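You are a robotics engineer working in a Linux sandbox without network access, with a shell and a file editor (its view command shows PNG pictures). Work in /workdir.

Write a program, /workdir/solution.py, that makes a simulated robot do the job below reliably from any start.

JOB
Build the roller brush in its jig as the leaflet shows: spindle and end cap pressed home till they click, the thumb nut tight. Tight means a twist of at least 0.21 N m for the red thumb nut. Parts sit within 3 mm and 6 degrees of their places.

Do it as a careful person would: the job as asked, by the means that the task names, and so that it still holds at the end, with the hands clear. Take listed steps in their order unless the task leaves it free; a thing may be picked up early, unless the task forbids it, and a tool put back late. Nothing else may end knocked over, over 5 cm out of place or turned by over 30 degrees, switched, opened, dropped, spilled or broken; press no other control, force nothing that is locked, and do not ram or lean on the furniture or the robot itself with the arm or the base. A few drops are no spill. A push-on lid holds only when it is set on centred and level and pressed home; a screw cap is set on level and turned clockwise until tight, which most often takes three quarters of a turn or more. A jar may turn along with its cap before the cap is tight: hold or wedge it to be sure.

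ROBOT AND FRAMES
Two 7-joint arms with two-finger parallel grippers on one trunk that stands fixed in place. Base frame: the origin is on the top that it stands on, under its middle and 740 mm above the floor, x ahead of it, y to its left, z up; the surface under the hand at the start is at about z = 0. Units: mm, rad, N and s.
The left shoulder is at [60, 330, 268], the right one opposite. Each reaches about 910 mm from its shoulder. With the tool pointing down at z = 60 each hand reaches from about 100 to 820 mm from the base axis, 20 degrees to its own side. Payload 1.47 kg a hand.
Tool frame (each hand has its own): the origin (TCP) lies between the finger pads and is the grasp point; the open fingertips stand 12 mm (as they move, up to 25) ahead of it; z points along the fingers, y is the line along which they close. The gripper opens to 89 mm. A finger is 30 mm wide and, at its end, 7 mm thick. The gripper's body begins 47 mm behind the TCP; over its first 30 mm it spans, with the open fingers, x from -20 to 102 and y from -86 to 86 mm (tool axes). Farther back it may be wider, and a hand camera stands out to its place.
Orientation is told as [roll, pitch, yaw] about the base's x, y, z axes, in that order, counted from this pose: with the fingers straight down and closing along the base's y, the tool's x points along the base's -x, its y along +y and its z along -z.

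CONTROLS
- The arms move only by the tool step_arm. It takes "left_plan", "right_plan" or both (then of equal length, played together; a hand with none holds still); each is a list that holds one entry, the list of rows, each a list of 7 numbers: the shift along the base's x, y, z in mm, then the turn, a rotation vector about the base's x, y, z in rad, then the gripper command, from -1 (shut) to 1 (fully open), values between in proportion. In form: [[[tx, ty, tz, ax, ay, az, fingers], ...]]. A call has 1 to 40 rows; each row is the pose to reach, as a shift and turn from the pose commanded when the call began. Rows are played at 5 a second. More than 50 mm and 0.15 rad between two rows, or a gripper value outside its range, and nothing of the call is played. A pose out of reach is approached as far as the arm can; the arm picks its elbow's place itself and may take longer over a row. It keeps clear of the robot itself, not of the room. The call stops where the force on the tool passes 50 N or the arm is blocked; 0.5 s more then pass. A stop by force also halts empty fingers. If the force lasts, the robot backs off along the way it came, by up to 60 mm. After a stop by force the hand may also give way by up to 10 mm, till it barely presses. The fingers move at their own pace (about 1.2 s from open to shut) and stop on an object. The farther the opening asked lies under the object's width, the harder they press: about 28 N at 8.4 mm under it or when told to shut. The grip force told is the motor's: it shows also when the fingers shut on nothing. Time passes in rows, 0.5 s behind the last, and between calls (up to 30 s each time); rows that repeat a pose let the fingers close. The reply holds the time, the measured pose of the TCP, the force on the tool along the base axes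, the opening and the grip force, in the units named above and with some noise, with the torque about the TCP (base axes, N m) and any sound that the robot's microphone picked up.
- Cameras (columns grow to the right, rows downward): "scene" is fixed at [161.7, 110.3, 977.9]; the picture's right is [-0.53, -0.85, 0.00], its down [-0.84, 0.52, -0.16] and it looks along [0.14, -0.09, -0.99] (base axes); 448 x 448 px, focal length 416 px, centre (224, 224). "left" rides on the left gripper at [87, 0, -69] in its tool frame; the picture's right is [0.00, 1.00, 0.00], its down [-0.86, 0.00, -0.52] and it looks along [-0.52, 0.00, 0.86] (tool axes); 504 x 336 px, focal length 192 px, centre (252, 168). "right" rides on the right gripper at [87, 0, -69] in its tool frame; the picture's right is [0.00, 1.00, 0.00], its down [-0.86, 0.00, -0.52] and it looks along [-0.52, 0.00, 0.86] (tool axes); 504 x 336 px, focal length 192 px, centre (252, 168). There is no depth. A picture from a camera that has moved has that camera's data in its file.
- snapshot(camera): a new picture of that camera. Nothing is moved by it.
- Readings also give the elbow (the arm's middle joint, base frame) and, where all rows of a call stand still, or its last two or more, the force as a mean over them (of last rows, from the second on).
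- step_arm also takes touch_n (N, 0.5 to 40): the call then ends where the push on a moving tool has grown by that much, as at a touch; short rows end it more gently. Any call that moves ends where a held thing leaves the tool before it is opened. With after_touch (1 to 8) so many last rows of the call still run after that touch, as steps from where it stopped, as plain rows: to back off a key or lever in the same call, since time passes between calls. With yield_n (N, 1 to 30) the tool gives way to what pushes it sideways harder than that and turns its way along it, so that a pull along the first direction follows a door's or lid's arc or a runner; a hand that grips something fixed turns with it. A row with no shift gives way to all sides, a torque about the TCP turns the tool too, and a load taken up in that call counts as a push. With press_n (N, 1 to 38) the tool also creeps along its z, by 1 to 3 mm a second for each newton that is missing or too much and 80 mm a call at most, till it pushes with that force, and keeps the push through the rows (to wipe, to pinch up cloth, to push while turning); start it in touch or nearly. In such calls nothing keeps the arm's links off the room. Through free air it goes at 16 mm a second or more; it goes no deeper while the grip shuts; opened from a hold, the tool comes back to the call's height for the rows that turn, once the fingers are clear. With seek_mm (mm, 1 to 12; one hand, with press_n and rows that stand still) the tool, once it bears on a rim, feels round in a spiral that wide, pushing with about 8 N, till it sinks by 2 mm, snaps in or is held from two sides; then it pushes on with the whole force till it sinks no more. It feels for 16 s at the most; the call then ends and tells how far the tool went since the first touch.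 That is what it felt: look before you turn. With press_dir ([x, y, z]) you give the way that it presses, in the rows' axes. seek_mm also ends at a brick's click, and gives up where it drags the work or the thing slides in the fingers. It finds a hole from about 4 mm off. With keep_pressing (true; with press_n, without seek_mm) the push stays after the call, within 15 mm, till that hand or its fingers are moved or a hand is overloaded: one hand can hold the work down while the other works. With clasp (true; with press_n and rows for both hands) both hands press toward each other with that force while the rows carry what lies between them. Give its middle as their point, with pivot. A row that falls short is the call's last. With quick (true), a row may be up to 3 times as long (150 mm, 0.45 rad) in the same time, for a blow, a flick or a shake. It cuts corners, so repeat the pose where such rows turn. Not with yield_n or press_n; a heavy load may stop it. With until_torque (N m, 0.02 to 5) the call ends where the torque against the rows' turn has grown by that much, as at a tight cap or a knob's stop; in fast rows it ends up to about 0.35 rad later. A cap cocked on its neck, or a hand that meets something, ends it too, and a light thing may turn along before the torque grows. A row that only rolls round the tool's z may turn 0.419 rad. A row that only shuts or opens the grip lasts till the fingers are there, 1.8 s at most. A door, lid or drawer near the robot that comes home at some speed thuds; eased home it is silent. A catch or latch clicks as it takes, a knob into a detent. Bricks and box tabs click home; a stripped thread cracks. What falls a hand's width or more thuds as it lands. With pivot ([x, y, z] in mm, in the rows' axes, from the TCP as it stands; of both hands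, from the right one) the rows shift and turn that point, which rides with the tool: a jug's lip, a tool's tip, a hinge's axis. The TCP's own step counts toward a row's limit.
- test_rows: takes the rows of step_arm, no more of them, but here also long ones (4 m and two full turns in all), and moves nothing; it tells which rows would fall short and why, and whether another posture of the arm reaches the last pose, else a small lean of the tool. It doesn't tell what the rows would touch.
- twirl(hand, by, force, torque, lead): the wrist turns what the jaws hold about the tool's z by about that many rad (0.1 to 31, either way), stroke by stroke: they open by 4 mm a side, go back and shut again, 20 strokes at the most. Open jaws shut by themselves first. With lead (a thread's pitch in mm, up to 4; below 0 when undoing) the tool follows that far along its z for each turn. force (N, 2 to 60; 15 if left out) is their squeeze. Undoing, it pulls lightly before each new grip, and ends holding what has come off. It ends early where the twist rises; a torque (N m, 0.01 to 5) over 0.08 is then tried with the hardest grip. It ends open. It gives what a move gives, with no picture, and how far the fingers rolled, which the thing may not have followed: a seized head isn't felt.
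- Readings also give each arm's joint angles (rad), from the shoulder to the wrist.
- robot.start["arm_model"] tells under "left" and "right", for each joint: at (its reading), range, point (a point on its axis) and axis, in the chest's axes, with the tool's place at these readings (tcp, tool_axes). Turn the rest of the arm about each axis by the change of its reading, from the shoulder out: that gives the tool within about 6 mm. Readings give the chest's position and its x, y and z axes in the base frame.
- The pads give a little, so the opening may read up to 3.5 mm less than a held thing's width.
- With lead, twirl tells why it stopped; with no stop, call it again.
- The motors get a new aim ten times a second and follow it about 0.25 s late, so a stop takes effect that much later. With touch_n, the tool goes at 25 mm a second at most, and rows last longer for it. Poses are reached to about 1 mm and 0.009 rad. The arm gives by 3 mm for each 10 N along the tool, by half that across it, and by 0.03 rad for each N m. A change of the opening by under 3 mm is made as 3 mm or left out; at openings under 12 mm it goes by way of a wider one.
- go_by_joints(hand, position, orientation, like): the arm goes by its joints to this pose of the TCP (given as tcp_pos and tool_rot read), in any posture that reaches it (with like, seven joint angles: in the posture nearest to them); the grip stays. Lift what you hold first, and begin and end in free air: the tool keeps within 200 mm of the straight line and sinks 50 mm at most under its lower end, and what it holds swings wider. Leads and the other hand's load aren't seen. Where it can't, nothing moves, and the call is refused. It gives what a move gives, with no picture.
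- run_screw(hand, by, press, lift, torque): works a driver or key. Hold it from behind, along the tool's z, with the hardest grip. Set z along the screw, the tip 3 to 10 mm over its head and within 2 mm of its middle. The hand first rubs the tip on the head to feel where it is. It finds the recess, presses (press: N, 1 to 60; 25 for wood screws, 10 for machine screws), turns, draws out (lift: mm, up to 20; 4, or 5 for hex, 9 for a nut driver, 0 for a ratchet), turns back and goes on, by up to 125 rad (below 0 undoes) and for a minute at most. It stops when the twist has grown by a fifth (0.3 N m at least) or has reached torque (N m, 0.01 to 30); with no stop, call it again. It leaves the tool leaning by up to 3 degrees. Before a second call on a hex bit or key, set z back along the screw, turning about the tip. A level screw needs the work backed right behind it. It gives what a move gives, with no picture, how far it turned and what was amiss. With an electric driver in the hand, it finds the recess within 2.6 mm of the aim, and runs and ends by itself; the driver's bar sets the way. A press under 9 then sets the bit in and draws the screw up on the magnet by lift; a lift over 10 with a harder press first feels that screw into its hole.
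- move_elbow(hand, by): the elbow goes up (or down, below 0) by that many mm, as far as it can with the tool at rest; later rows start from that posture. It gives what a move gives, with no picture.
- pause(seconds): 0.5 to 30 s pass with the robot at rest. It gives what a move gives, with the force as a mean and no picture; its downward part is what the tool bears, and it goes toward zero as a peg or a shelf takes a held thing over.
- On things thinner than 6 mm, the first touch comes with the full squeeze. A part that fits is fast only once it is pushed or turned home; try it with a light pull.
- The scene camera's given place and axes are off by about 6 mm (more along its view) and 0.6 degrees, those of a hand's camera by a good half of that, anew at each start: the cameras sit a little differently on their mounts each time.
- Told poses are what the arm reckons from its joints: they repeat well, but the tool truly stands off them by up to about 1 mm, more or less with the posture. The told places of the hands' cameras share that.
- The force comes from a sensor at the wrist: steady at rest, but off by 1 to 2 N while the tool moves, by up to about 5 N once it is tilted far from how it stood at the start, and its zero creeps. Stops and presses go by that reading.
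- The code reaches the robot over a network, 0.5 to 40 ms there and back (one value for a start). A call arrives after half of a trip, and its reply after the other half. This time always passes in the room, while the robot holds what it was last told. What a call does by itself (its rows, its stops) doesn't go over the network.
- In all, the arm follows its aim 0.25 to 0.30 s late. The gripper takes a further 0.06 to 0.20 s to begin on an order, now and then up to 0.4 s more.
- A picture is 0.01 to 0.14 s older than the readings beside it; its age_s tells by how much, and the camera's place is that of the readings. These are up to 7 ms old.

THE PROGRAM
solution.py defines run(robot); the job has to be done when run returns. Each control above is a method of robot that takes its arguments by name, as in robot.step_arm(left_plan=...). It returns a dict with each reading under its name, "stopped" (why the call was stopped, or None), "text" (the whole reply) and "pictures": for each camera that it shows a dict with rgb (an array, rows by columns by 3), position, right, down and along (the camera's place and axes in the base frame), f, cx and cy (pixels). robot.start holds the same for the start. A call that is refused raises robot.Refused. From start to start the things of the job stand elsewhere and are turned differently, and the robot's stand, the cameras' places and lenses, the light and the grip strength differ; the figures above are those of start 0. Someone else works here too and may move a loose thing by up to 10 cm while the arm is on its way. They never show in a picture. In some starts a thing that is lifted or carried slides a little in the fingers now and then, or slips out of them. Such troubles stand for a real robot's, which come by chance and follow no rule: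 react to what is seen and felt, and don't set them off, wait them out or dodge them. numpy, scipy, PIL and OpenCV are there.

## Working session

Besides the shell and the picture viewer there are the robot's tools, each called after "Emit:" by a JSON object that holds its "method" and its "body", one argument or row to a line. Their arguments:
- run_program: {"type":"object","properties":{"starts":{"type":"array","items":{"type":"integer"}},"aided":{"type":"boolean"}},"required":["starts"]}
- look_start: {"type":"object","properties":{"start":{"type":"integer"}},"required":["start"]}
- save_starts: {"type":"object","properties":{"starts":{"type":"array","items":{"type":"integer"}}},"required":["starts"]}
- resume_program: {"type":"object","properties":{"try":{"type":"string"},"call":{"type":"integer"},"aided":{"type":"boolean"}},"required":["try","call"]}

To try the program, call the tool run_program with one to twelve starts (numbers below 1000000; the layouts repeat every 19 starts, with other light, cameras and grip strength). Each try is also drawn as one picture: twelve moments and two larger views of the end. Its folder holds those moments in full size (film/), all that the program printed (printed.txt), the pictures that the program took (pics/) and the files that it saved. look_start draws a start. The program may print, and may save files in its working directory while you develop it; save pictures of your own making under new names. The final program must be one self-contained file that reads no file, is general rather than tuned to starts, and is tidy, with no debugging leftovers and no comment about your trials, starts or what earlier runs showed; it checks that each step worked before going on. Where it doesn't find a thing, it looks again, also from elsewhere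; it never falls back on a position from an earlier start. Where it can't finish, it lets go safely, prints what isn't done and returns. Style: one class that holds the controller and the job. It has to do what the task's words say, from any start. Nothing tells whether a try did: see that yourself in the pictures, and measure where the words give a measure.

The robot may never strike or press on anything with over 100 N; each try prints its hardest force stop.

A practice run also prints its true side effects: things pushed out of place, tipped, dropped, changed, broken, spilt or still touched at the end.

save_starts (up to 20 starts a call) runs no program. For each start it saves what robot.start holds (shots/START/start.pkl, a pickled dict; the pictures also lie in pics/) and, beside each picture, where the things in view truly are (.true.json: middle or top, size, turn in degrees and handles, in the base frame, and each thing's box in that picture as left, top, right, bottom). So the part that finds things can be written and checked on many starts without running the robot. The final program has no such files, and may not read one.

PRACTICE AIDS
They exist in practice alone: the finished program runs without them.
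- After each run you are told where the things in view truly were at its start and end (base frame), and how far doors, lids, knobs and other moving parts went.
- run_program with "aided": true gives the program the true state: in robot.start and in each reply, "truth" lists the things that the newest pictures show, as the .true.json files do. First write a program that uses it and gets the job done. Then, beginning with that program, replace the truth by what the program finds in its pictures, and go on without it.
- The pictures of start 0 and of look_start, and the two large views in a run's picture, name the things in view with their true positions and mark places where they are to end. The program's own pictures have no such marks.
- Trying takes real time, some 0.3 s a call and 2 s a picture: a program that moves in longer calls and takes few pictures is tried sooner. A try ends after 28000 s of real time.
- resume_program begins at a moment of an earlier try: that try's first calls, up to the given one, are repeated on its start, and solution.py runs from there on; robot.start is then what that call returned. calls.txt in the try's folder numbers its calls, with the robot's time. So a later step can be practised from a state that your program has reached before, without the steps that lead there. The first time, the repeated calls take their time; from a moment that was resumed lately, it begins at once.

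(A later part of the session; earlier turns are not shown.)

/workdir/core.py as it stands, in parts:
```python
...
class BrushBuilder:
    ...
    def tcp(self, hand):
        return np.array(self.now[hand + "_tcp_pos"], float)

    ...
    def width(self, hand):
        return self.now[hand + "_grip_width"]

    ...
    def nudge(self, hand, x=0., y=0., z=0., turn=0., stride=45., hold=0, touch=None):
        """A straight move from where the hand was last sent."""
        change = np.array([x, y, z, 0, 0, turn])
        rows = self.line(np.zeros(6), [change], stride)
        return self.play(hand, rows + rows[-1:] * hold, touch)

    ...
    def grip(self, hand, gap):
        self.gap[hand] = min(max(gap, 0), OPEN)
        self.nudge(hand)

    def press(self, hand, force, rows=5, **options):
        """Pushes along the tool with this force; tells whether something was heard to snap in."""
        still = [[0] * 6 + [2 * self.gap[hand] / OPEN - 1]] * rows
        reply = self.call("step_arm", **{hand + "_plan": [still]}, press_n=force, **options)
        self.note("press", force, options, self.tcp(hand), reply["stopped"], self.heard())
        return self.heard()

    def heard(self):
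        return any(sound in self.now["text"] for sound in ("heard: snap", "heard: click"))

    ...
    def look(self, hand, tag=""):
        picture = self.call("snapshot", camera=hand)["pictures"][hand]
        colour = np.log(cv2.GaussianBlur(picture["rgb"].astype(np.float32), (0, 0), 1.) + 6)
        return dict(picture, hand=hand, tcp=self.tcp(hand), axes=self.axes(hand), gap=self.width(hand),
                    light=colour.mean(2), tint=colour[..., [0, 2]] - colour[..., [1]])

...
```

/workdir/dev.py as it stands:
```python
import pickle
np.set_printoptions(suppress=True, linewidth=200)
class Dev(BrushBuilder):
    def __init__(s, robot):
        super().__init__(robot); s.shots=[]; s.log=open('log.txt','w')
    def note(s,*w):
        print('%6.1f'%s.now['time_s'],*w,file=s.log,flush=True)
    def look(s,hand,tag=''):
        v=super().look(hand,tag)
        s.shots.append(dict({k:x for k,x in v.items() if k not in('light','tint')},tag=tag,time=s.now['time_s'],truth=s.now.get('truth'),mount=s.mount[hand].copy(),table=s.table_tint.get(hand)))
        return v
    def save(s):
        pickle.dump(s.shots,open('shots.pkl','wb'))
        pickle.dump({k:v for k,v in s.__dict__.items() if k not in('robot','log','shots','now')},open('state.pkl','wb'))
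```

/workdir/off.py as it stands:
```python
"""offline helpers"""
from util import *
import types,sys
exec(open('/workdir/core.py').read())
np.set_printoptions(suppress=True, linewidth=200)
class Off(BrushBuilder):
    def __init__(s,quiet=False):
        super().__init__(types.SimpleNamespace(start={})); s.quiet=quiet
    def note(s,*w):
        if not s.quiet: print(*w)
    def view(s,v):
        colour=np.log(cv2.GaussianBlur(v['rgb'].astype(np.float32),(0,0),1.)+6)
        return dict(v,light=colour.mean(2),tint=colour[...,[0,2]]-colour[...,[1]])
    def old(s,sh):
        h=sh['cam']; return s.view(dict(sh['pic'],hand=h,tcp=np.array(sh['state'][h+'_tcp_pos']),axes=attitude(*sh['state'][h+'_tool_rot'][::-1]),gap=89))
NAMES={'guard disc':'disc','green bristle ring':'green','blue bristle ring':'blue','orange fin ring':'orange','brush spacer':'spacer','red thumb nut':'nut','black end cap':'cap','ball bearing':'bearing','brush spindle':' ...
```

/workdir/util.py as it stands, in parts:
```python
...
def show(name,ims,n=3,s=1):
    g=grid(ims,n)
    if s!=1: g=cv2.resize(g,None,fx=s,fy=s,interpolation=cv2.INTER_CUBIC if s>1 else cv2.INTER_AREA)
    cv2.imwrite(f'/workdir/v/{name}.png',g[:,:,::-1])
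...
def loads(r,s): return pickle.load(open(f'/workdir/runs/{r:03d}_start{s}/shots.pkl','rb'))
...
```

```bash
cd /workdir && cat runs/018_start7/log.txt | cut -c1-220 | head -220; ls runs/018_start0/film
```

```text
  31.8 map [ 412.         -116.            1.57079633] [('green', [255.0, 312.0]), ('green', [202.0, 38.0]), ('blue', [255.0, 228.0]), ('blue', [482.0, 448.0]), ('orange', [392.0, 160.0]), ('nut', [75.0, 2.0]), ('disc', 
  47.7 fit [313.06 110.74] off [ 1.06 -1.26] r 5.54 yaw 30.0 score 0.87 res 0.031
  48.9 fit [313.14 110.81] off [0.09 0.07] r 5.58 yaw 29.7 score 1.03 res 0.069
  50.5 fit [312.72 110.36] off [-0.3  -0.52] r 5.44 yaw 32.5 score 0.69 res 0.032
  56.0 fit [309.12 111.29] off [-4.17  0.09] r 5.59 yaw 29.3 score 1.07 res 0.049
  61.2 fit [311.89 109.3 ] off [0.73 0.06] r 5.86 yaw 31.2 score 0.45 res 0.102
  62.6 fit [312.01 109.6 ] off [0.74 0.37] r 5.88 yaw 28.8 score 0.61 res 0.084
  64.1 fit [311.04 109.31] off [-0.28  0.06] r 5.78 yaw 28.3 score 0.76 res 0.062
  65.5 fit [310.99 109.32] off [-0.28  0.06] r 5.76 yaw 30.6 score 1.06 res 0.029
  65.5 fit [311.09 109.22] off [-0.13 -0.05] r 5.64 yaw 29.3 score 1.05 res 0.065
  65.5 fit [311.15 109.23] off [-0.07 -0.03] r 5.66 yaw 28.9 score 1.10 res 0.056
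  65.5 fit [311.06 109.29] off [-0.15  0.02] r 5.76 yaw 30.6 score 1.06 res 0.031
  65.5 calibrated right [311.215 109.261   0.516] [-1.1334  2.7929 -1.0853  0.0038  0.0007  0.0091] [ 0.6  1.3 -0.4 -0.7 -0.3  0.7  0.5 -0.2 -0.1 -1.1 -0.2 -0.5 -0.  -0.1 -0.1  0.9 -0.3  0.7 -0.3  0.5  0.1  1.1 -0. ]
  78.5 fit [309.33 108.87] off [-1.89 -0.39] r 6.08 yaw 29.4 score 0.99 res 0.090
  80.6 fit [309.41 109.21] off [0.08 0.34] r 5.99 yaw 29.9 score 1.22 res 0.055
  82.2 fit [308.74 109.33] off [-0.31 -0.09] r 5.99 yaw 26.1 score 1.01 res 0.110
  87.7 fit [309.1  110.36] off [-0.53  0.78] r 6.03 yaw 30.3 score 1.20 res 0.063
  92.9 fit [310.16 110.38] off [0.41 0.15] r 6.00 yaw 27.3 score 0.95 res 0.105
  94.3 fit [309.83 110.23] off [ 0.02 -0.04] r 6.06 yaw 31.9 score 1.07 res 0.092
  95.8 fit [310.22 110.26] off [0.41 0.  ] r 6.05 yaw 30.5 score 1.09 res 0.114
  97.0 fit [309.79 110.29] off [-0.08  0.04] r 6.00 yaw 29.9 score 1.20 res 0.052
  97.0 fit [309.77 110.31] off [-0.09  0.04] r 6.00 yaw 30.1 score 1.22 res 0.055
  97.0 fit [309.82 110.19] off [-0.04 -0.07] r 6.03 yaw 30.4 score 1.20 res 0.065
  97.0 fit [309.81 110.28] off [-0.04  0.01] r 6.00 yaw 29.8 score 1.20 res 0.051
  97.0 calibrated left [309.853 110.266  -0.522] [ 0.5419 -0.9422 -0.5251  0.0026  0.0036 -0.0031] [-0.1  0.5  0.5 -0.4 -0.2  0.3 -0.4  0.3 -0.2 -0.3  0.4 -0.2  0.2 -0.4 -0.2  0.2  0.1 -0.2 -0.1  0.3  0.5 -0.4 -0. ]
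  97.0 map [ 416.         -120.            1.57079633] [('green', [255.0, 308.0]), ('green', [205.0, 38.0]), ('blue', [255.0, 225.0]), ('blue', [485.0, 445.0]), ('orange', [398.0, 158.0]), ('nut', [75.0, 2.0]), ('disc', 
  97.0 plan spindle left [416.  -95.  178.1   0.    0. ] turn 0.9 room 44.0 cost -3.9
 106.4 fit [ 414.39 -140.63] off [ 2.39 -0.63] r 12.83 yaw 60.0 score 0.33 res 0.051
 110.7 plan spindle right [ 412.   -140.    178.1    -1.05    0.  ] turn 1.5 room 21.7 cost -3.4
 114.5 fit [ 414.99 -141.73] off [-1.01  3.27] r 12.98 yaw 60.0 score 0.27 res 0.042
 117.9 fit [ 415.13 -142.14] off [ 0.14 -0.41] r 13.02 yaw 0.0 score 0.35 res 0.039
 119.3 gripped spindle 12.0 [  0.5    0.29 172.8 ] [ 415.   -141.8   178.8    -1.05   -0.  ]
 124.3 aim [0.06 1.19]
 125.1 aim [ 0.56 -0.01]
 125.9 aim [-0.34 -0.31]
 126.7 aim [-0.34 -0.31]
 127.5 aim [ 0.73 -0.11]
 130.2 stopped stopped in row 1 (right hand): the force on the tool changed by as much as was asked; the  [312.7 108.1 182.4] [-0.1, 0.4, 0.7] [-0.07, 0.04, 0.01]
 130.2 spindle foot 9.602296436252402
 131.8 press 20 {} [313.6 109.8 181.8] None False
 133.3 press 30 {} [311.6 110.  173.3] None True
 135.6 released spindle [311.  109.5 173.5] []
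 137.0 plan disc right [320.   -10.    24.1   -0.11   0.  ] turn 1.0 room 13.7 cost -3.9
 140.3 spots [(0.95, array([320., -10.])), (0.39, array([300. ,  82.5]))]
 140.3 fit [316.88 -10.59] off [-3.12 -0.59] r 7.10 yaw 0.0 score 0.83 res 0.054
 144.3 gripped disc 54.1 [ 0.3  -0.03 24.1 ] [317.2  -10.6   24.1   -0.11   0.  ]
 147.1 fit [311.92 110.31] off [0.82 1.07] r 7.64 yaw 60.0 score 0.20 res 0.334
 147.1 inspect disc [-0.7   1.16  0.  ] 54.1
 148.1 aim [ 0.23 -0.37]
 148.9 aim [0.03 0.83]
 149.7 aim [-0.69 -0.47]
 150.5 aim [ 0.41 -0.17]
 151.2 aim [ 0.33 -0.17]
 155.2 threaded disc 157.50004820057433 156.89969274705484 [-1.1, 1.9, 1.5]
 156.4 released disc [311.5 108.6 181.2] ['heard: thud']
 157.6 plan green right [205.    37.5   30.4   -0.33   0.  ] turn 1.5 room 24.5 cost -3.9
 160.2 spots [(0.98, array([202.5,  35. ]))]
 160.2 fit [202.3   35.74] off [-0.2   0.74] r 5.93 yaw 13.6 score 0.92 res 0.060
 164.3 gripped green 52.8 [-0.11 -0.49 29.7 ] [202.3   36.1   29.7   -0.32   0.  ]
 167.3 fit [310.31 109.54] off [-0.31  0.45] r 6.09 yaw 15.7 score 1.04 res 0.044
 167.3 inspect green [ 0.43  0.32 -0.  ] 52.8
 168.6 aim [-0.12  0.39]
 169.4 aim [-0.22  0.29]
 170.1 aim [ 0.18 -0.71]
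 170.9 aim [-0.22  0.19]
 174.4 threaded green 151.10088121759213 151.3020612065124 [0.1, 0.7, -0.2]
 175.6 released green [311.6 109.2 180.7] ['heard: thud']
 176.7 plan spacer right [227.5  150.    26.9   -0.11   0.  ] turn 1.3 room 15.3 cost -3.9
 179.3 spots [(0.93, array([225., 150.])), (0.89, array([167.5, 282.5])), (0.87, array([145. , 192.5]))]
 179.3 fit [224.47 150.35] off [-0.53  0.35] r 7.34 yaw 60.0 score 0.76 res 0.063
 183.5 gripped spacer 29.9 [ 0.33  0.58 26.7 ] [224.6  149.7   26.7   -0.11  -0.  ]
 186.3 fit [317.89 112.58] off [6.68 2.9 ] r 7.79 yaw 0.0 score 0.51 res 0.472
 186.3 inspect spacer [-6.3   3.65  0.01] 29.9
 187.3 aim [0.4  0.58]
 188.1 aim [-0.3  -0.82]
 188.8 aim [0.5  0.78]
 189.6 aim [-0.1  -0.82]
 190.4 aim [-0.5   0.48]
 194.5 threaded spacer 154.79957319275974 154.3001360654993 [0.1, 0.4, 0.2]
 195.7 released spacer [311.1 109.2 181.5] []
 196.9 plan blue right [255.   225.    30.4    0.06   0.  ] turn 1.2 room 12.4 cost -2.6
 199.4 spots [(0.98, array([257.5, 225. ]))]
 199.4 fit [257.33 225.77] off [-0.17  0.77] r 5.78 yaw 50.0 score 0.90 res 0.047
 203.6 gripped blue 52.5 [-0.45  0.09 29.9 ] [256.9  225.5   29.9    0.06   0.  ]
 206.4 fit [310.49 108.83] off [-0.46 -0.34] r 6.20 yaw 51.7 score 0.94 res 0.073
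 206.4 inspect blue [ 0.48 -0.31  0.  ] 52.5
 207.8 aim [ 0.16 -0.09]
 211.3 threaded blue 151.4992113572915 151.09915155561453 [-0.1, 0.5, 0.1]
 212.5 released blue [311.5 109.3 181.3] []
 213.7 plan spacer right [420.   -15.    26.9   -1.15   0.  ] turn 1.9 room 13.6 cost -3.7
 216.8 spots [(0.77, array([420. , -12.5]))]
 216.8 fit [417.93 -14.09] off [-2.07 -1.59] r 7.37 yaw 0.0 score 0.79 res 0.117
 221.1 gripped spacer 29.6 [-0.08 -0.41 28.3 ] [418.3  -13.9   28.3   -1.15   0.  ]
 224.0 fit [311.58 108.43] off [ 0.58 -0.53] r 7.10 yaw 0.0 score 0.40 res 0.332
 224.0 inspect spacer [-0.72  0.31  0.  ] 29.6
 225.0 aim [0.21 0.2 ]
 228.5 threaded spacer 152.70035727281257 152.7000937367724 [0.0, 0.1, 0.2]
 229.6 released spacer [311.2 109.4 181. ] []
 236.2 plan orange left [397.5  157.5   30.4   -0.17   0.  ] turn 0.3 room 9.2 cost -2.2
 240.1 spots [(0.94, array([392.5, 160. ]))]
 240.1 fit [391.85 159.74] off [-0.65 -0.26] r 6.20 yaw 29.4 score 1.16 res 0.114
 244.9 gripped orange 51.2 [-0.38  0.21 30.9 ] [391.4  159.7   30.9   -0.17  -0.  ]
 247.8 fit [309.88 110.43] off [-0.24  0.31] r 6.19 yaw 56.4 score 1.12 res 0.079
 247.8 inspect orange [ 0.14  0.37 -0.  ] 51.2
 249.5 aim [ 0.39 -0.1 ]
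 250.2 aim [ 0.29 -0.2 ]
 251.0 aim [-0.61 -0.6 ]
 251.8 aim [0.09 0.9 ]
 252.6 aim [ 0.39 -0.4 ]
 256.0 stopped stopped in row 2 (left hand): the force on the tool changed by as much as was asked; the c [310.  109.8 214.4] [-0.6, 0.0, -0.5] [0.01, -0.05, 0.0]
 256.0 threaded orange 183.49933845561202 150.09967883655048 [-0.6, 0.0, -0.5]
 257.2 released orange [310.  109.8 214.3] []
 262.5 test right [147.5  195.    26.9    0.23   0.  ] e other arm; short by 172.0 mm and 0.0 rad; no clear posture reaches the last pose from here; it does with the tool turned by [-0.227, 0.14, 0.0] rad about the base 
 262.5 test right [147.5  195.    26.9   -0.12   0.  ] other arm; short by 32.0 mm and 0.035 rad; no clear posture reaches the last pose from here; it does with the tool turned by [-0.157, 0.209, 0.0] rad about the base 
 262.5 test right [147.5  195.    26.9    0.58   0.  ] e other arm; short by 5.0 mm and 0.017 rad; no clear posture reaches the last pose from here; it does with the tool turned by [-0.14, 0.227, 0.0] rad about the base 
 262.5 test right [147.5  195.    26.9    0.93   0.  ] other arm; short by 18.0 mm and 0.035 rad; no clear posture reaches the last pose from here; it does with the tool turned by [-0.209, 0.157, 0.0] rad about the base 
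 262.5 test right [147.5  195.    26.9   -1.69   0.  ] he other arm; short by 14.0 mm and 0.0 rad; no clear posture reaches the last pose from here; it does with the tool turned by [0.035, 0.262, 0.0] rad about the base 
 262.5 test right [147.5  195.    26.9   -0.47   0.  ] other arm; short by 41.0 mm and 0.035 rad; no clear posture reaches the last pose from here; it does with the tool turned by [-0.087, 0.244, 0.0] rad about the base 
 262.5 test right [147.5  195.    26.9   -2.04   0.  ]  other arm; short by 20.0 mm and 0.017 rad; no clear posture reaches the last pose from here; it does with the tool turned by [0.122, 0.227, 0.0] rad about the base 
 262.5 test right [147.5  195.    26.9   -2.39   0.  ] bot's body; short by 14.0 mm and 0.017 rad; no clear posture reaches the last pose from here; it does with the tool turned by [0.192, 0.175, 0.0] rad about the base 
 262.5 test right [147.5  195.    26.9   -2.73   0.  ]  robot's body; short by 4.0 mm and 0.0 rad; no clear posture reaches the last pose from here; it does with the tool turned by [0.244, 0.105, 0.0] rad about the base 
 262.5 test right [147.5  195.    26.9   -3.08   0.  ] obot's body; short by 149.0 mm and 0.0 rad; no clear posture reaches the last pose from here; it does with the tool turned by [0.262, 0.017, 0.0] rad about the base 
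 262.5 test right [147.5  195.    26.9   -3.43   0.  ] obot's body; short by 146.0 mm and 0.0 rad; no clear posture reaches the last pose from here; it does with the tool turned by [0.244, -0.07, 0.0] rad about the base 
 262.5 test right [147.5  195.    26.9   -3.78   0.  ] bot's body; short by 150.0 mm and 0.0 rad; no clear posture reaches the last pose from here; it does with the tool turned by [0.209, -0.157, 0.0] rad about the base 
 262.5 test right [147.5  195.    26.9   -4.13   0.  ] e other arm; short by 141.0 mm and 0.0 rad; no clear posture reaches the last pose from here; it does with the tool turned by [-0.14, 0.227, 0.0] rad about the base 
 262.5 test right [147.5  195.    26.9   -4.48   0.  ] e other arm; short by 147.0 mm and 0.0 rad; no clear posture reaches the last pose from here; it does with the tool turned by [-0.227, 0.14, 0.0] rad about the base 
 262.5 test right [148.42 195.22  30.59   0.23  -0.36] other arm; short by 35.0 mm and 0.052 rad; no clear posture reaches the last pose from here; it does with the tool turned by [0.122, 0.227, 0.07] rad about the base 
 262.5 plan spacer left [147.33 195.93  30.59   1.75  -0.36] turn 2.7 room 38.7 cost 5.3
 266.4 spots [(0.87, array([140., 195.])), (0.81, array([162.5, 285. ]))]
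 266.4 fit [142.1  192.49] off [ 2.1  -2.51] r 7.19 yaw 0.0 score 1.09 res 0.117
 271.5 gripped spacer 28.9 [11.26 -0.53 28.99] [141.6  192.8   31.1    1.75  -0.36]
 271.5 aside [190.  30.   0.]
 277.6 stopped stopped in row 1 (left hand): the force on the tool changed by as much as was asked; the c [190.3  30.5  30.9] [0.0, 0.1, 0.4] [-0.03, 0.0, 0.0]
 280.6 plan spacer left [190.    30.    26.9   -0.34   0.  ] turn 0.8 room 13.8 cost -3.8
 286.3 spots [(0.92, array([190.,  30.])), (0.34, array([ 30. , -72.5]))]
 286.3 fit [189.58  31.26] off [-0.42  1.26] r 7.35 yaw 60.0 score 1.00 res 0.173
 290.5 gripped spacer 29.6 [-0.11 -0.41 26.7 ] [189.7   31.6   26.7   -0.34   0.  ]
 293.6 fit [315.01 115.68] off [5.13 5.14] r 8.20 yaw 0.0 score 0.39 res 0.499
 293.6 inspect spacer [-6.34  3.55  0.05] 29.6
 294.7 aim [-0.49 -0.18]
 295.4 aim [0.51 0.42]
 296.2 aim [-0.49  0.42]
 297.0 aim [-0.39  0.42]
 297.8 aim [ 0.31 -0.88]
 301.9 threaded spacer 154.1008839187345 154.30099837239746 [-0.1, 0.5, -0.3]
 303.1 released spacer [309.4 110.2 180.8] []
 304.3 plan blue left [485.   445.    30.4    1.44   0.  ] turn 1.2 room 24.5 cost -4.0
 308.1 spots [(0.98, array([482.5, 445. ]))]
 308.1 fit [481.9  445.17] off [-0.6   0.17] r 6.13 yaw 4.1 score 1.17 res 0.109
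 312.3 gripped blue 52.8 [-0.11 -0.27 30.5 ] [481.5  444.9   30.5    1.44  -0.01]
 316.5 fit [310.32 109.54] off [ 0.19 -0.02] r 6.26 yaw 5.1 score 1.15 res 0.060
 316.5 inspect blue [-0.   -0.19 -0.  ] 52.8
 318.1 aim [ 0.18 -0.9 ]
 318.9 aim [-0.41  0.27]
 319.7 aim [-0.52  0.3 ]
 320.5 aim [ 0.98 -0.4 ]
 321.3 aim [-0.11  0.07]
 324.8 threaded blue 150.09862231271083 150.49755105578356 [0.1, 0.2, -0.3]
 326.0 released blue [310.2 109.9 180.6] []
 330.8 test right [162.5  280.    26.9    0.23   0.  ]  other arm; short by 138.0 mm and 0.0 rad; no clear posture reaches the last pose from here; it does with the tool turned by [-0.122, 0.506, 0.0] rad about the base 
 330.8 test right [162.5  280.    26.9   -3.61   0.  ]  other arm; short by 101.0 mm and 0.0 rad; no clear posture reaches the last pose from here; it does with the tool turned by [-0.087, 0.244, 0.0] rad about the base 
 330.8 plan spacer left [169.77 281.44  30.11   0.2    0.8 ] turn 0.6 room 12.2 cost 5.8
 334.6 spots [(0.89, array([162.5, 280. ])), (0.43, array([  2.5, 397.5]))]
 334.6 fit [162.92 279.98] off [ 0.42 -0.02] r 7.41 yaw 60.0 score 1.08 res 0.113
 338.9 gripped spacer 29.6 [-16.01   0.28  26.79] [170.7  281.3   30.2    0.19   0.79]
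 338.9 aside [190.  30.   0.]
 346.4 stopped stopped in row 1 (left hand): the force on the tool changed by as much as was asked; the c [196.8  26.1  30.1] [0.2, 0.1, 0.4] [-0.01, 0.02, 0.02]
 348.6 plan spacer left [190.    30.    26.9   -0.34   0.  ] turn 0.8 room 13.8 cost -3.8
 352.5 spots [(0.91, array([192.5,  30. ])), (0.35, array([ 32.5, -70. ]))]
 352.5 fit [190.15  29.99] off [-2.35 -0.01] r 7.28 yaw 60.0 score 0.97 res 0.132
 356.6 gripped spacer 29.6 [ 0.78 -0.19 26.7 ] [190.8   29.9   26.7   -0.34  -0.  ]
 359.8 fit [314.36 116.13] off [4.35 5.78] r 7.93 yaw 0.0 score 0.46 res 0.360
 359.8 inspect spacer [-5.74  4.4  -0.02] 29.6
 360.8 aim [0.4  0.59]
 361.6 aim [-0.3  -0.81]
 362.4 aim [0.3  0.59]
 363.2 aim [0.2  0.49]
 364.0 aim [-0.4  -0.81]
 368.1 threaded spacer 155.5048845875623 154.30388016628518 [-0.1, -0.1, -0.1]
 369.3 released spacer [310.2 110.  182.1] []
 373.7 plan green right [255.  307.5  30.4   0.1   0. ] turn 1.2 room 21.7 cost 1.8
 381.2 spots [(0.96, array([257.5, 307.5]))]
 381.2 fit [255.83 308.34] off [-1.67  0.84] r 5.83 yaw 9.9 score 0.96 res 0.032
 385.5 gripped green 52.8 [ 0.09  0.04 30.4 ] [255.8 308.3  30.4   0.1  -0. ]
 389.6 fit [311.27 108.89] off [ 0.61 -0.33] r 6.22 yaw 7.9 score 1.00 res 0.082
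 389.6 inspect green [-0.59 -0.37 -0.  ] 52.8
 391.1 aim [-1.05 -0.38]
 391.9 aim [0.65 0.22]
 392.6 aim [-0.15 -0.29]
 395.6 threaded green 163.29956594145466 164 [1.1, 1.1, 0.0]
 396.8 released green [311.4 108.7 193.9] []
 402.5 plan disc left [347.5  385.    24.1    1.36   0.  ] turn 1.2 room 89.0 cost -3.5
 404.7 spots [(0.96, array([347.5, 387.5]))]
 404.7 fit [347.5  385.13] off [-0.   -2.37] r 7.25 yaw 60.0 score 1.08 res 0.111
 409.4 gripped disc 52.5 [ 0.07 -0.01 24.8 ] [347.5  385.2   24.8    1.36   0.  ]
 413.2 fit [307.96 109.76] off [-0.92 -0.13] r 7.58 yaw 60.0 score 0.27 res 0.381
 413.2 inspect disc [0.32 0.87 0.  ] 52.5
 414.2 aim [-0.63  0.03]
 415.0 aim [-0.73  0.03]
 415.7 aim [0.27 0.23]
 416.5 aim [0.17 0.23]
 418.7 threaded disc 184.20018413068996 184 [0.9, -0.5, -0.1]
 419.9 released disc [309.5 110.9 208.6] []
 425.2 plan nut right [82.43  2.53 31.12  0.    0.8 ] turn 1.5 room 6.6 cost 8.0
 430.2 spots [(0.74, array([75. ,  2.5]))]
 430.2 fit [76.63  3.36] off [1.63 0.86] r 3.66 yaw 0.0 score 0.75 res 0.056
 434.4 gripped nut 28.1 [-16.36  -0.2   27.52] [85.    3.5  30.9   0.01  0.8 ]
 434.4 aside [190.   0.   0.]
 440.6 stopped stopped in row 1 (right hand): the force on the tool changed by as much as was asked; the  [197.3  -2.7  31.1] [0.1, 0.7, 1.3] [-0.1, 0.01, 0.12]
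 442.8 plan nut right [190.     0.    27.92  -0.68   0.  ] turn 1.9 room 23.8 cost -3.7
 446.9 spots [(0.73, array([190. ,  -2.5]))]
 446.9 fit [189.8   -0.28] off [-0.2   2.22] r 4.36 yaw 60.0 score 0.77 res 0.061
 451.3 gripped nut 28.1 [-0.02 -0.48 27.8 ] [190.     0.1   27.8   -0.67  -0.  ]
 454.3 fit [311.   109.75] off [-0.58  0.11] r 4.23 yaw 0.0 score 0.91 res 0.107
 454.3 inspect nut [ 0.52 -0.28  0.  ] 28.1
 455.3 aim [0.58 0.74]
 456.1 aim [-0.22 -0.56]
 456.8 aim [-0.82  0.34]
 457.6 aim [ 0.78 -0.26]
 458.4 aim [-0.52  0.74]
00_0s.png
01_20s.png
02_42s.png
03_56s.png
04_74s.png
05_99s.png
06_119s.png
07_143s.png
08_168s.png
09_188s.png
10_223s.png
11_256s.png
```

View /workdir/runs/018_start0/film.png

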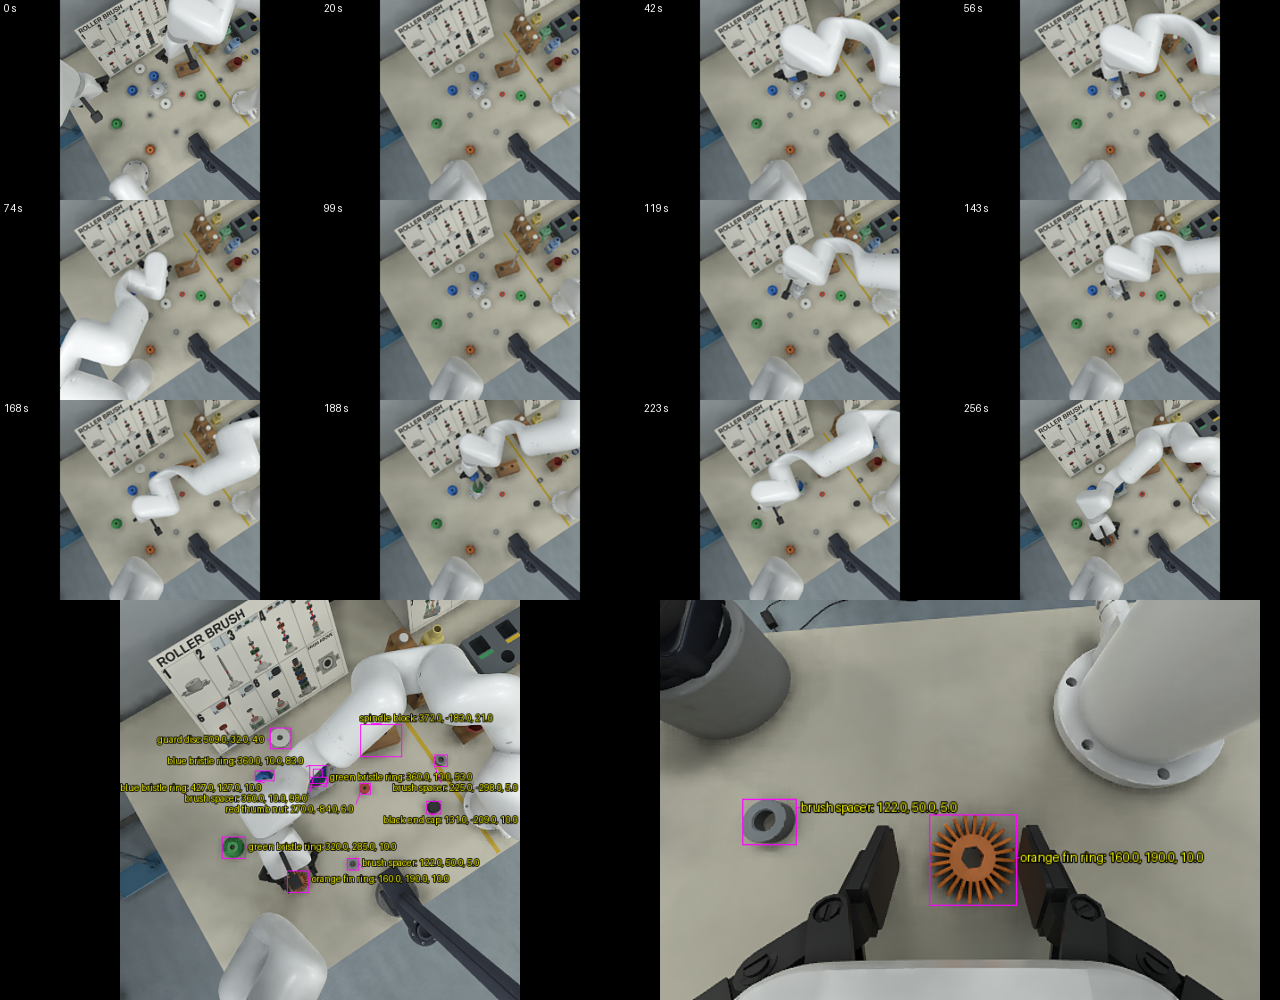

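```bash
cd /workdir && tail -30 runs/018_start0/log.txt | cut -c1-260; tail -45 runs/018_start7/log.txt | cut -c1-600
```

```text
 229.9 inspect spacer [-6.96 -3.55  0.  ] 29.3
 230.9 aim [ 0.06 -0.89]
 231.7 aim [ 0.06 -0.79]
 232.5 aim [-0.34  0.91]
 233.2 aim [0.26 0.31]
 234.1 aim [ 0.06 -0.59]
 238.2 threaded spacer 153.89890918817957 153.2989091881796 [0.0, 0.4, 0.3]
 239.4 released spacer [358.8   9.9 181.5] []
 240.6 test right [115.  207.5  30.4  -0.4   0. ] e other arm; short by 91.0 mm and 0.07 rad; no clear posture reaches the last pose from here; it does with the tool turned by [0.105, 0.244, 0.0] rad about the base axes)
 240.6 test right [115.   207.5   30.4    1.17   0.  ]  other arm; short by 72.0 mm and 0.279 rad; no clear posture reaches the last pose from here; it does with the tool turned by [0.105, 0.244, 0.0] rad about the base axes)
 240.6 test right [115.   207.5   30.4   -1.97   0.  ]  other arm; short by 55.0 mm and 0.297 rad; no clear posture reaches the last pose from here; it does with the tool turned by [0.105, 0.244, 0.0] rad about the base axes)
 240.6 test right [115.   207.5   30.4   -3.54   0.  ] other arm; short by 44.0 mm and 0.436 rad; no clear posture reaches the last pose from here; it does with the tool turned by [0.244, -0.105, 0.0] rad about the base axes)
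 240.6 test right [115.   207.5   30.4   -3.89   0.  ]  other arm; short by 43.0 mm and 0.489 rad; no clear posture reaches the last pose from here; it does with the tool turned by [0.175, 0.192, 0.0] rad about the base axes)
 240.6 test right [115.   207.5   30.4    0.47   0.  ]  other arm; short by 51.0 mm and 0.087 rad; no clear posture reaches the last pose from here; it does with the tool turned by [0.227, 0.122, 0.0] rad about the base axes)
 240.6 test right [115.   207.5   30.4   -4.24   0.  ]  other arm; short by 40.0 mm and 0.489 rad; no clear posture reaches the last pose from here; it does with the tool turned by [0.087, 0.244, 0.0] rad about the base axes)
 240.6 test right [115.   207.5   30.4   -0.05   0.  ]  other arm; short by 69.0 mm and 0.017 rad; no clear posture reaches the last pose from here; it does with the tool turned by [0.192, 0.175, 0.0] rad about the base axes)
 240.6 test right [115.   207.5   30.4    0.82   0.  ]  other arm; short by 66.0 mm and 0.192 rad; no clear posture reaches the last pose from here; it does with the tool turned by [0.175, 0.192, 0.0] rad about the base axes)
 240.6 test right [115.   207.5   30.4   -2.67   0.  ]  other arm; short by 72.0 mm and 0.541 rad; no clear posture reaches the last pose from here; it does with the tool turned by [0.227, 0.122, 0.0] rad about the base axes)
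 240.6 test right [115.   207.5   30.4   -3.19   0.  ] other arm; short by 57.0 mm and 0.524 rad; no clear posture reaches the last pose from here; it does with the tool turned by [0.262, -0.017, 0.0] rad about the base axes)
 240.6 test right [115.   207.5   30.4   -2.32   0.  ]  other arm; short by 69.0 mm and 0.436 rad; no clear posture reaches the last pose from here; it does with the tool turned by [0.175, 0.192, 0.0] rad about the base axes)
 240.6 test right [113.06 207.6   34.69  -0.05   0.45] right hand would fall short: row 3, 4, 5 (row 3: the arm would meet the other arm; short by 18.0 mm and 0.035 rad; another posture of the arm reaches the last pose)
 240.6 test right [115.72 209.18  34.25   1.17  -0.36] right hand would fall short: row 3, 4, 5 (row 3: the arm would meet the other arm; short by 48.0 mm and 0.209 rad; another posture of the arm reaches the last pose)
 240.6 test right [113.21 208.26  34.69  -0.4    0.45] right hand would fall short: row 3, 4, 5 (row 3: the arm would meet the other arm; short by 8.0 mm and 0.017 rad; another posture of the arm reaches the last pose)
 240.6 test right [115.44 209.4   34.69  -1.8    0.45] right hand would fall short: row 3, 4, 5 (row 3: the arm would meet the other arm; short by 11.0 mm and 0.052 rad; another posture of the arm reaches the last pose)
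 240.6 plan orange right [120.61 207.2   34.37  -0.05   0.8 ] turn 1.5 room 18.4 cost 5.7
 244.1 spots [(0.89, array([117.5, 207.5]))]
 244.1 fit [117.28 207.6 ] off [-0.22  0.1 ] r 6.12 yaw 9.5 score 1.18 res 0.115
 248.9 gripped orange 50.4 [-20.77   0.7   28.81] [123.3  206.7   35.    -0.05   0.8 ]
 248.9 aside [160. 180.   0.]
 256.5 stopped stopped in row 2 (right hand): the arm was blocked (forearm on something outside); the com [166.4 180.5  50.7] [-0.1, 0.3, 0.2] [0.01, -0.02, -0.01]
left_grip_width: 67.6
left_grasp_force: 0.3
left_joint angles: [0.367, -0.73, -0.62, 2.197, -0.403, 1.573, -2.065]
left_elbow: [-81.0, 416.8, 515.1]
right_tcp_pos: [311.1, 109.2, 220.1]
right_tool_rot: [-0.012, 0.005, 2.623]
right_ft_force: [0.1, -0.1, 0.5]
right_mean force: [0.04, -0.13, 0.54]
right_torque: [0.01, 0.03, 0.0]
right_grip_width: 41.6
right_grasp_force: 0.0
right_joint angles: [0.648, 0.129, 0.426, 1.927, -0.066, 1.087, 1.618]
right_elbow: [115.0, -260.9, 552.9]
chest position: [0.1, -0.1, 267.8]
chest axes: [[1.0, 0.0, 0.0], [0.0, 1.0, 0.0], [0.0, 0.0, 1.0]]
fingers rolled: 2.286
strokes: 3
stopped: the twist at the wrist rose to the torque asked for
 616.4 released nut [311.1 109.2 220.1] []
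 618.2 plan bearing right [416.   -85.    61.99  -0.57   0.  ] turn 1.2 room 11.0 cost -3.7
 625.8 fit [409.7 -81.5] off [-6.3  4.5] r 11.56 yaw 60.0 score 0.50 res 0.050
 630.0 gripped bearing 21.6 [-0.24  0.15 25.1 ] [409.5  -81.6   61.1   -0.57   0.  ]
 634.4 fit [312.97 102.74] off [ 1.9  -6.74] r 3.37 yaw 0.0 score 0.48 res 0.189
 634.4 inspect bearing [-5.24 -4.64 -0.02] 21.6
 635.5 aim [-0.19  0.26]
 637.3 stopped stopped in row 1 (right hand): the force on the tool changed by as much as was asked; the  [311.1 109.7 228.2] [0.3, -0.3, 1.1] [0.02, 0.07, 0.0]
 637.3 threaded bearing 203.10285928585992 201 [0.3, -0.3, 1.1]
 638.9 press 10 {} [311.3 109.9 228. ] None False
 638.9 bearing at 202.9029094835088
 640.5 released bearing [311.2 109.8 228.1] []
 641.5 plan cap right [ 535.   -162.5    32.76   -1.01    0.  ] turn 1.3 room 1.0 cost -0.3
 645.1 spots [(0.96, array([ 535., -160.]))]
 645.1 fit [ 533.92 -158.03] off [-1.08  1.97] r 15.68 yaw 60.0 score 0.71 res 0.117
 649.4 gripped cap 31.7 [ 0.6   0.85 32.5 ] [ 533.4  -158.8    32.5    -1.01   -0.01]
 653.4 fit [311.09 110.81] off [0.05 0.5 ] r 16.02 yaw 60.0 score 0.64 res 0.323
 653.4 inspect cap [0.4  0.31 0.  ] 31.7
 654.4 aim [-0.59  0.11]
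 655.1 aim [-0.69  0.11]
 655.9 aim [0.41 0.31]
 656.7 aim [0.31 0.21]
 657.5 aim [-0.29 -0.89]
 659.8 stopped stopped in row 1 (right hand): the force on the tool changed by as much as was asked; the  [310.7 109.2 237.7] [1.7, 4.4, -6.7] [0.13, -0.03, 0.02]
 659.8 threaded cap 205.2013263923189 203 [1.7, 4.4, -6.7]
 659.8 cap at 205.2013263923189
 661.4 released cap [310.7 109.3 237.6] []
```

```bash
cd /workdir && cat > h1.py <<'E'
from off import *
ims=[]
for st in (7,0):
    for s in loads(18,st):
        if s['tag'].startswith('held') :
            ims.append(s['rgb'][120:300,162:342].copy())
show('held',ims,7,1.1)
ims=[]
for s in loads(18,7):
    if s['tag'].startswith('after') :
        ims.append(s['rgb'][120:320,162:342].copy())
show('after',ims,8,1.0)
E
python3 h1.py; nproc
```

```text
2
```

View /workdir/v/held.png

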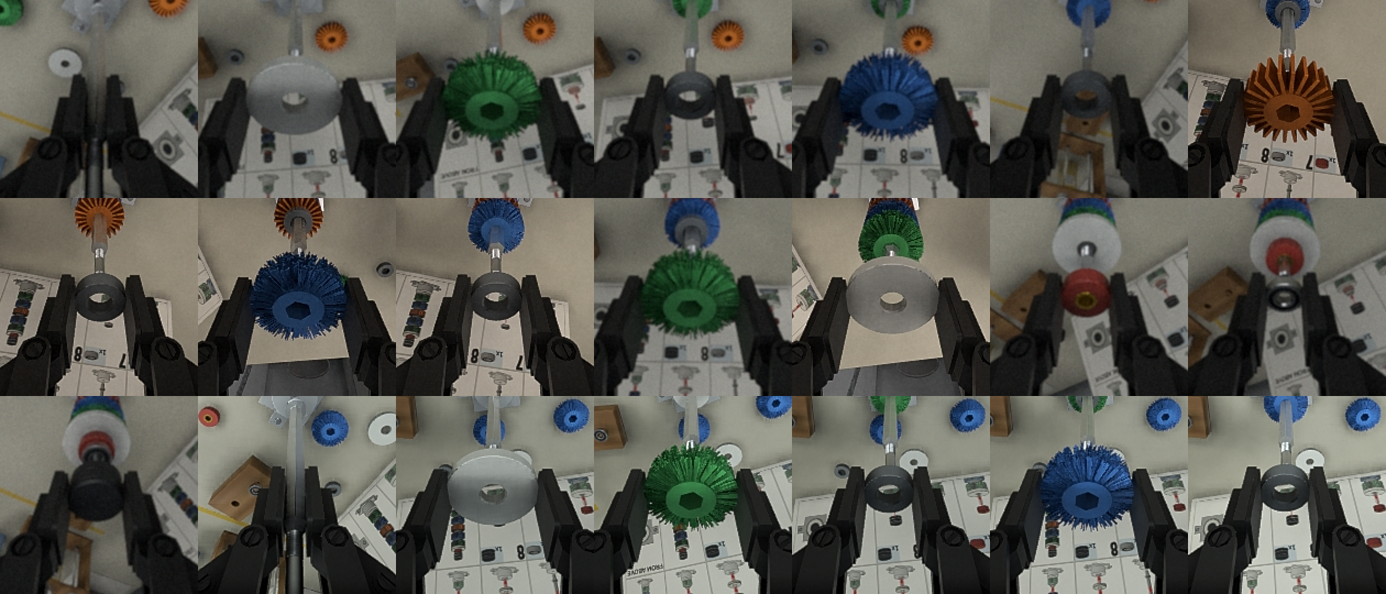

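View /workdir/v/after.png

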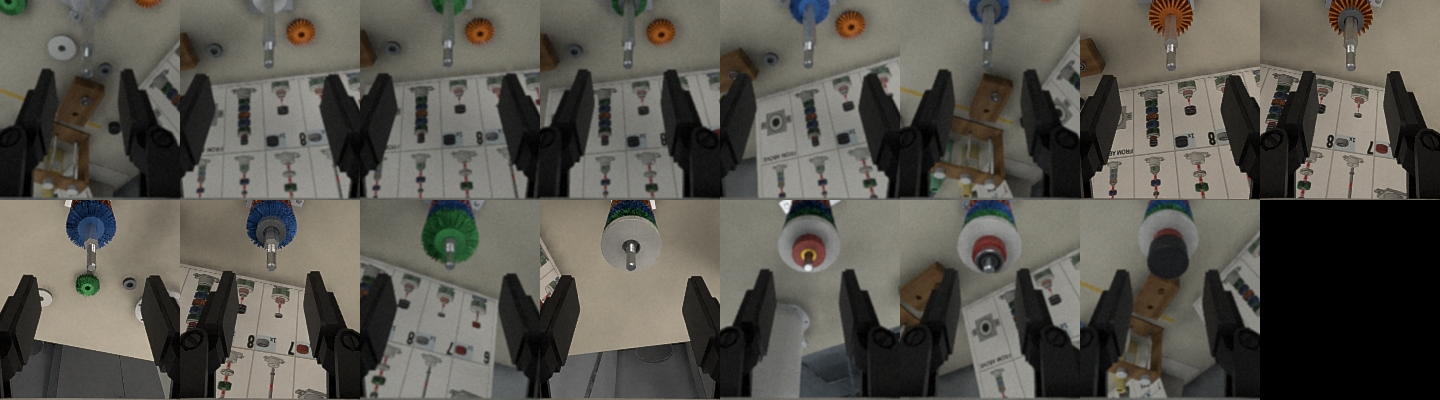

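```bash
cd /workdir && cut -c1-230 runs/018_start11/log.txt | tail -42; tail -12 runs/018_start11/calls.txt | cut -c1-200; grep -n -A8 "gripped spindle" runs/018_start0/log.txt | cut -c1-200;  grep -n "press" runs/018_start0/log.txt | cut -c1-200; cat base.py
```

```text
  26.2 map [ 420.         -136.            4.71238898] [('green', [322.0, 282.0]), ('green', [358.0, 172.0]), ('blue', [215.0, 110.0]), ('blue', [18.0, 185.0]), ('orange', [325.0, 428.0]), ('nut', [205.0, -168.0]), ('disc', [322.0
  42.3 fit [309.72  56.64] off [ 1.72 -7.36] r 5.92 yaw 28.9 score 1.19 res 0.052
  43.8 fit [309.2   56.62] off [-0.52 -0.03] r 5.84 yaw 28.1 score 1.16 res 0.116
  49.3 fit [313.12  60.93] off [3.52 4.3 ] r 5.91 yaw 30.1 score 1.23 res 0.052
  54.6 fit [308.4   58.35] off [-0.87 -2.16] r 5.91 yaw 27.7 score 0.85 res 0.114
  56.1 fit [309.83  59.56] off [ 0.87 -0.19] r 6.10 yaw 30.7 score 1.06 res 0.140
  57.5 fit [308.49  59.67] off [-0.57 -0.11] r 6.06 yaw 28.8 score 1.07 res 0.097
  59.0 fit [309.01  59.22] off [ 0.06 -0.47] r 6.07 yaw 28.3 score 1.23 res 0.049
  59.0 fit [309.32  59.68] off [0.3  0.06] r 6.07 yaw 28.6 score 1.24 res 0.044
  59.0 fit [309.06  59.48] off [ 0.03 -0.14] r 6.06 yaw 28.4 score 1.23 res 0.046
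  59.0 calibrated right [309.028  59.621   0.497] [ 1.0743 -3.0394 -3.3042 -0.0071 -0.0015  0.0186] [ 1.5 -1.1 -0.8 -0.3 -2.2  0.4  0.5  0.6 -0.2 -0.1 -0.2  0.6  1.  -0.3  0.3 -0.8 -0.8 -0.9 -0.2  2.3 -0. ]
  70.9 fit [311.47  57.43] off [ 2.45 -2.19] r 6.04 yaw 30.8 score 0.98 res 0.109
  72.2 fit [311.1   57.29] off [-0.37 -0.15] r 5.95 yaw 30.3 score 1.19 res 0.055
  73.8 fit [311.43  57.19] off [-0.41 -0.2 ] r 5.75 yaw 28.0 score 0.92 res 0.093
  79.3 fit [307.65  58.78] off [-4.96  1.18] r 5.97 yaw 29.5 score 1.16 res 0.060
  84.6 fit [309.35  60.61] off [-1.36 -0.02] r 5.90 yaw 31.2 score 0.78 res 0.116
  86.1 fit [310.08  59.83] off [-0.48 -0.83] r 6.03 yaw 29.9 score 0.97 res 0.123
  87.6 fit [309.48  59.94] off [-0.97 -0.57] r 6.01 yaw 31.1 score 0.87 res 0.070
  89.0 fit [310.37  60.56] off [0.1  0.14] r 5.90 yaw 30.2 score 1.17 res 0.049
  89.0 fit [310.48  60.29] off [ 0.18 -0.16] r 5.83 yaw 30.0 score 1.17 res 0.053
  89.0 fit [310.43  60.85] off [0.13 0.4 ] r 5.94 yaw 29.4 score 1.16 res 0.055
  89.0 fit [310.31  60.48] off [0.01 0.03] r 5.90 yaw 30.2 score 1.17 res 0.045
  89.0 calibrated left [310.299  60.451   0.521] [-1.7835 -2.6728  1.6231  0.0015  0.0021  0.0029] [-0.1 -0.3 -1.5  0.8  0.3 -1.5  1.7 -2.1 -1.3  0.2  0.3  0.6  0.4  1.6 -0.2 -0.2 -0.4 -0.7  0.4  0.2  0.3  0.4  0. ]
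  89.0 map [ 420.         -144.            4.71238898] [('green', [360.0, 172.0]), ('green', [325.0, 280.0]), ('blue', [218.0, 110.0]), ('blue', [20.0, 185.0]), ('orange', [328.0, 422.0]), ('nut', [202.0, -170.0]), ('disc', [400.0
 100.1 plan spindle right [ 420.   -169.    178.1    -1.05    0.  ] turn 1.5 room 41.1 cost -3.4
 102.9 fit [ 418.48 -164.9 ] off [-1.52  1.1 ] r 12.71 yaw 60.0 score 0.34 res 0.040
 106.4 fit [ 418.84 -164.96] off [ 0.35 -0.07] r 12.73 yaw 60.0 score 0.44 res 0.057
 108.1 gripped spindle 12.0 [ -0.19   0.2  172.6 ] [ 418.4  -164.6   178.6    -1.05   -0.  ]
 113.0 aim [0.44 1.25]
 114.0 aim [-1.62 -1.19]
 114.8 aim [ 0.78 -0.22]
 115.6 aim [-0.72  0.68]
 116.4 aim [0.48 0.08]
 119.2 stopped stopped in row 1 (right hand): the force on the tool changed by as much as was asked; the  [308.3  59.9 181.6] [0.3, -0.1, 0.7] [0.03, 0.05, 0.0]
 119.2 spindle foot 9.001440250518357
 120.8 press 20 {} [309.8  62.  181.2] None False
 122.3 press 30 {} [309.6  63.1 173.9] None False
77 109.3 s step_arm
78 112.0 s step_arm
79 112.0 s snapshot
80 113.0 s step_arm
81 114.0 s step_arm
82 114.8 s step_arm
83 115.6 s step_arm
84 116.4 s step_arm
85 117.2 s step_arm
86 119.2 s step_arm
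87 120.8 s step_arm
88 122.3 s step_arm
27: 108.8 gripped spindle 12.0 [  0.73   0.77 172.1 ] [ 366.1  -207.5   178.1    -1.23   -0.  ]
28- 113.7 aim [-0.2   1.02]
29- 114.4 aim [-0.1   0.92]
30- 115.2 aim [ 0.5  -0.28]
31- 116.0 aim [ 0.5  -0.18]
32- 116.7 aim [-0.2   0.22]
33- 118.6 stopped stopped in row 1 (right hand): the force on the tool changed by as much as was asked; the  [360.8  10.7 181.3] [-0.1, -0.2, 1.1] [0.02, 0.05, 0.02]
34- 118.6 spindle foot 9.202540044828822
35- 120.2 press 20 {} [360.   10.7 178.5] None True
35: 120.2 press 20 {} [360.   10.7 178.5] None True
import numpy as np, cv2, pickle, math
from scipy.spatial.transform import Rotation as Rot
R0=np.diag([-1.,1,-1])
def rot(roll=0,pitch=0,yaw=0): return Rot.from_euler('xyz',[roll,pitch,yaw]).as_matrix()@R0
class B:
    def __init__(s,robot):
        s.r=robot; s.last=dict(robot.start); s.g={'left':1.,'right':1.}; s.shots=[]
    def upd(s,o):
        s.last.update(o); return o
    def pose(s,h):
        return np.array(s.last[h+'_tcp_pos'],float), rot(*s.last[h+'_tool_rot'])
    def step(s,h,rows,**k):
        o=s.upd(s.r.step_arm(**{h+'_plan':[[list(map(float,r)) for r in rows]]},**k))
        return o
    def move(s,h,p,R=None,g=None,v=40,w=0.14,hold=0,**k):
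        if g is not None: s.g[h]=g
        p0,Ra=s.pose(h)
        if R is None: R=Ra
        d=np.array(p,float)-p0; rv=Rot.from_matrix(R@Ra.T).as_rotvec()
        n=max(1,int(np.ceil(max(np.linalg.norm(d)/v,np.linalg.norm(rv)/w))))
        rows=[[*(d*i/n),*(rv*i/n),s.g[h]] for i in range(1,n+1)]
        rows+=[rows[-1]]*hold
        o=s.step(h,rows,**k)
        if o['stopped']: print('STOP',o['stopped'])
        return o
    def snap(s,h,tag=''):
        o=s.r.snapshot(camera=h)
        p=o['pictures'][h]
        s.shots.append(dict(tag=tag,cam=h,pic=p,state={k:v for k,v in s.last.items() if k!='pictures'},truth=o.get('truth')))
        return p
    def save(s):
        pickle.dump(s.shots,open('shots.pkl','wb'))
    def rep(s,h,tag=''):
        o=s.last
        extra=[l for l in o['text'].split('\n') if not l.startswith(('left','right','chest','time_s'))]
        print(tag,o['time_s'],o[h+'_tcp_pos'],o[h+'_tool_rot'],'F',o[h+'_ft_force'],'T',o[h+'_torque'],'w',o[h+'_grip_width'],o[h+'_grasp_force'],'|'.join(extra).replace('the force on the tool changed by as much as was asked; the commanded pose now lies on the row\'s line, as far along as the tool got','touch'))
    def fine(s,h,p,R=None,n=2):
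        for i in range(n): s.move(h,p,R,hold=1)
    def grip(s,h,w):
        s.g[h]=max(-1,min(1,w/44.5-1)); s.step(h,[[0,0,0,0,0,0,s.g[h]]])
    def down(s,h,d,n=1,**k):
        return s.step(h,[[0,0,-d*(i+1)/n,0,0,0,s.g[h]] for i in range(n)],**k)
class Kin:
    def __init__(s,m,chest):
        s.at=np.array(m['at']); s.lim=np.array(m['range']); s.pt=np.array(m['point'])+chest; s.ax=np.array(m['axis']); s.ax/=np.linalg.norm(s.ax,axis=1)[:,None]
        s.tcp=np.array(m['tcp'])+chest; s.R=np.array(m['tool_axes']).T
    def fk(s,q):
        Rs=Rot.from_rotvec(s.ax*(q-s.at)[:,None]).as_matrix(); R=np.eye(3); t=np.zeros(3); P=[];A=[]
        for i in range(7):
            P.append(R@s.pt[i]+t); A.append(R@s.ax[i]); t=t+R@(s.pt[i]-Rs[i]@s.pt[i]); R=R@Rs[i]
        return R@s.tcp+t,R@s.R,np.array(P),np.array(A)
    def ik(s,p,R,q0,w=(1,1,0.02,1,1,1,1)):
        q=np.array(q0,float); w=np.array(w)
        for i in range(60):
            t,Rt,P,A=s.fk(q); e=np.r_[(p-t)/200,Rot.from_matrix(R@Rt.T).as_rotvec()]
            if np.abs(e).max()<1e-3: return q
            Jm=np.vstack([np.cross(A,t-P).T/200,A.T])
            d=w*(Jm.T@np.linalg.solve((Jm*w)@Jm.T+1e-3*np.eye(6),e)); q=q+d/max(1,np.abs(d).max()/0.4)
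            q[6]=(q[6]+np.pi)%(2*np.pi)-np.pi
            q=np.clip(q,s.lim[:,0],s.lim[:,1])
        return None
```

```bash
cd /workdir && cat > x1.py <<'E'
def run(robot):
    b=Dev(robot); h='right'; b.gap[h]=2
    def rep(t): print(t,b.tcp(h),b.now[h+'_tool_rot'],b.now[h+'_ft_force'],b.now[h+'_torque'],b.width(h),b.heard(),b.now['stopped'] if 'stopped' in b.now else '')
    rep('start')
    b.look(h,'a')
    b.press(h,38); rep('38')
    if not b.heard():
        for k in range(3):
            try: b.nudge(h,z=-2,hold=1)
            except Setback as e: print(e)
            rep('plain')
            if b.heard(): break
    print(b.now['text'][:1500])
    b.grip(h,40); rep('open')
    b.nudge(h,z=80); b.look(h,'b'); print([t for t in b.shots[-1]['truth'] if 'spindle' in t['name']])
    b.save()
E
cat core.py dev.py x1.py > solution.py
```

```text
(no output)
```

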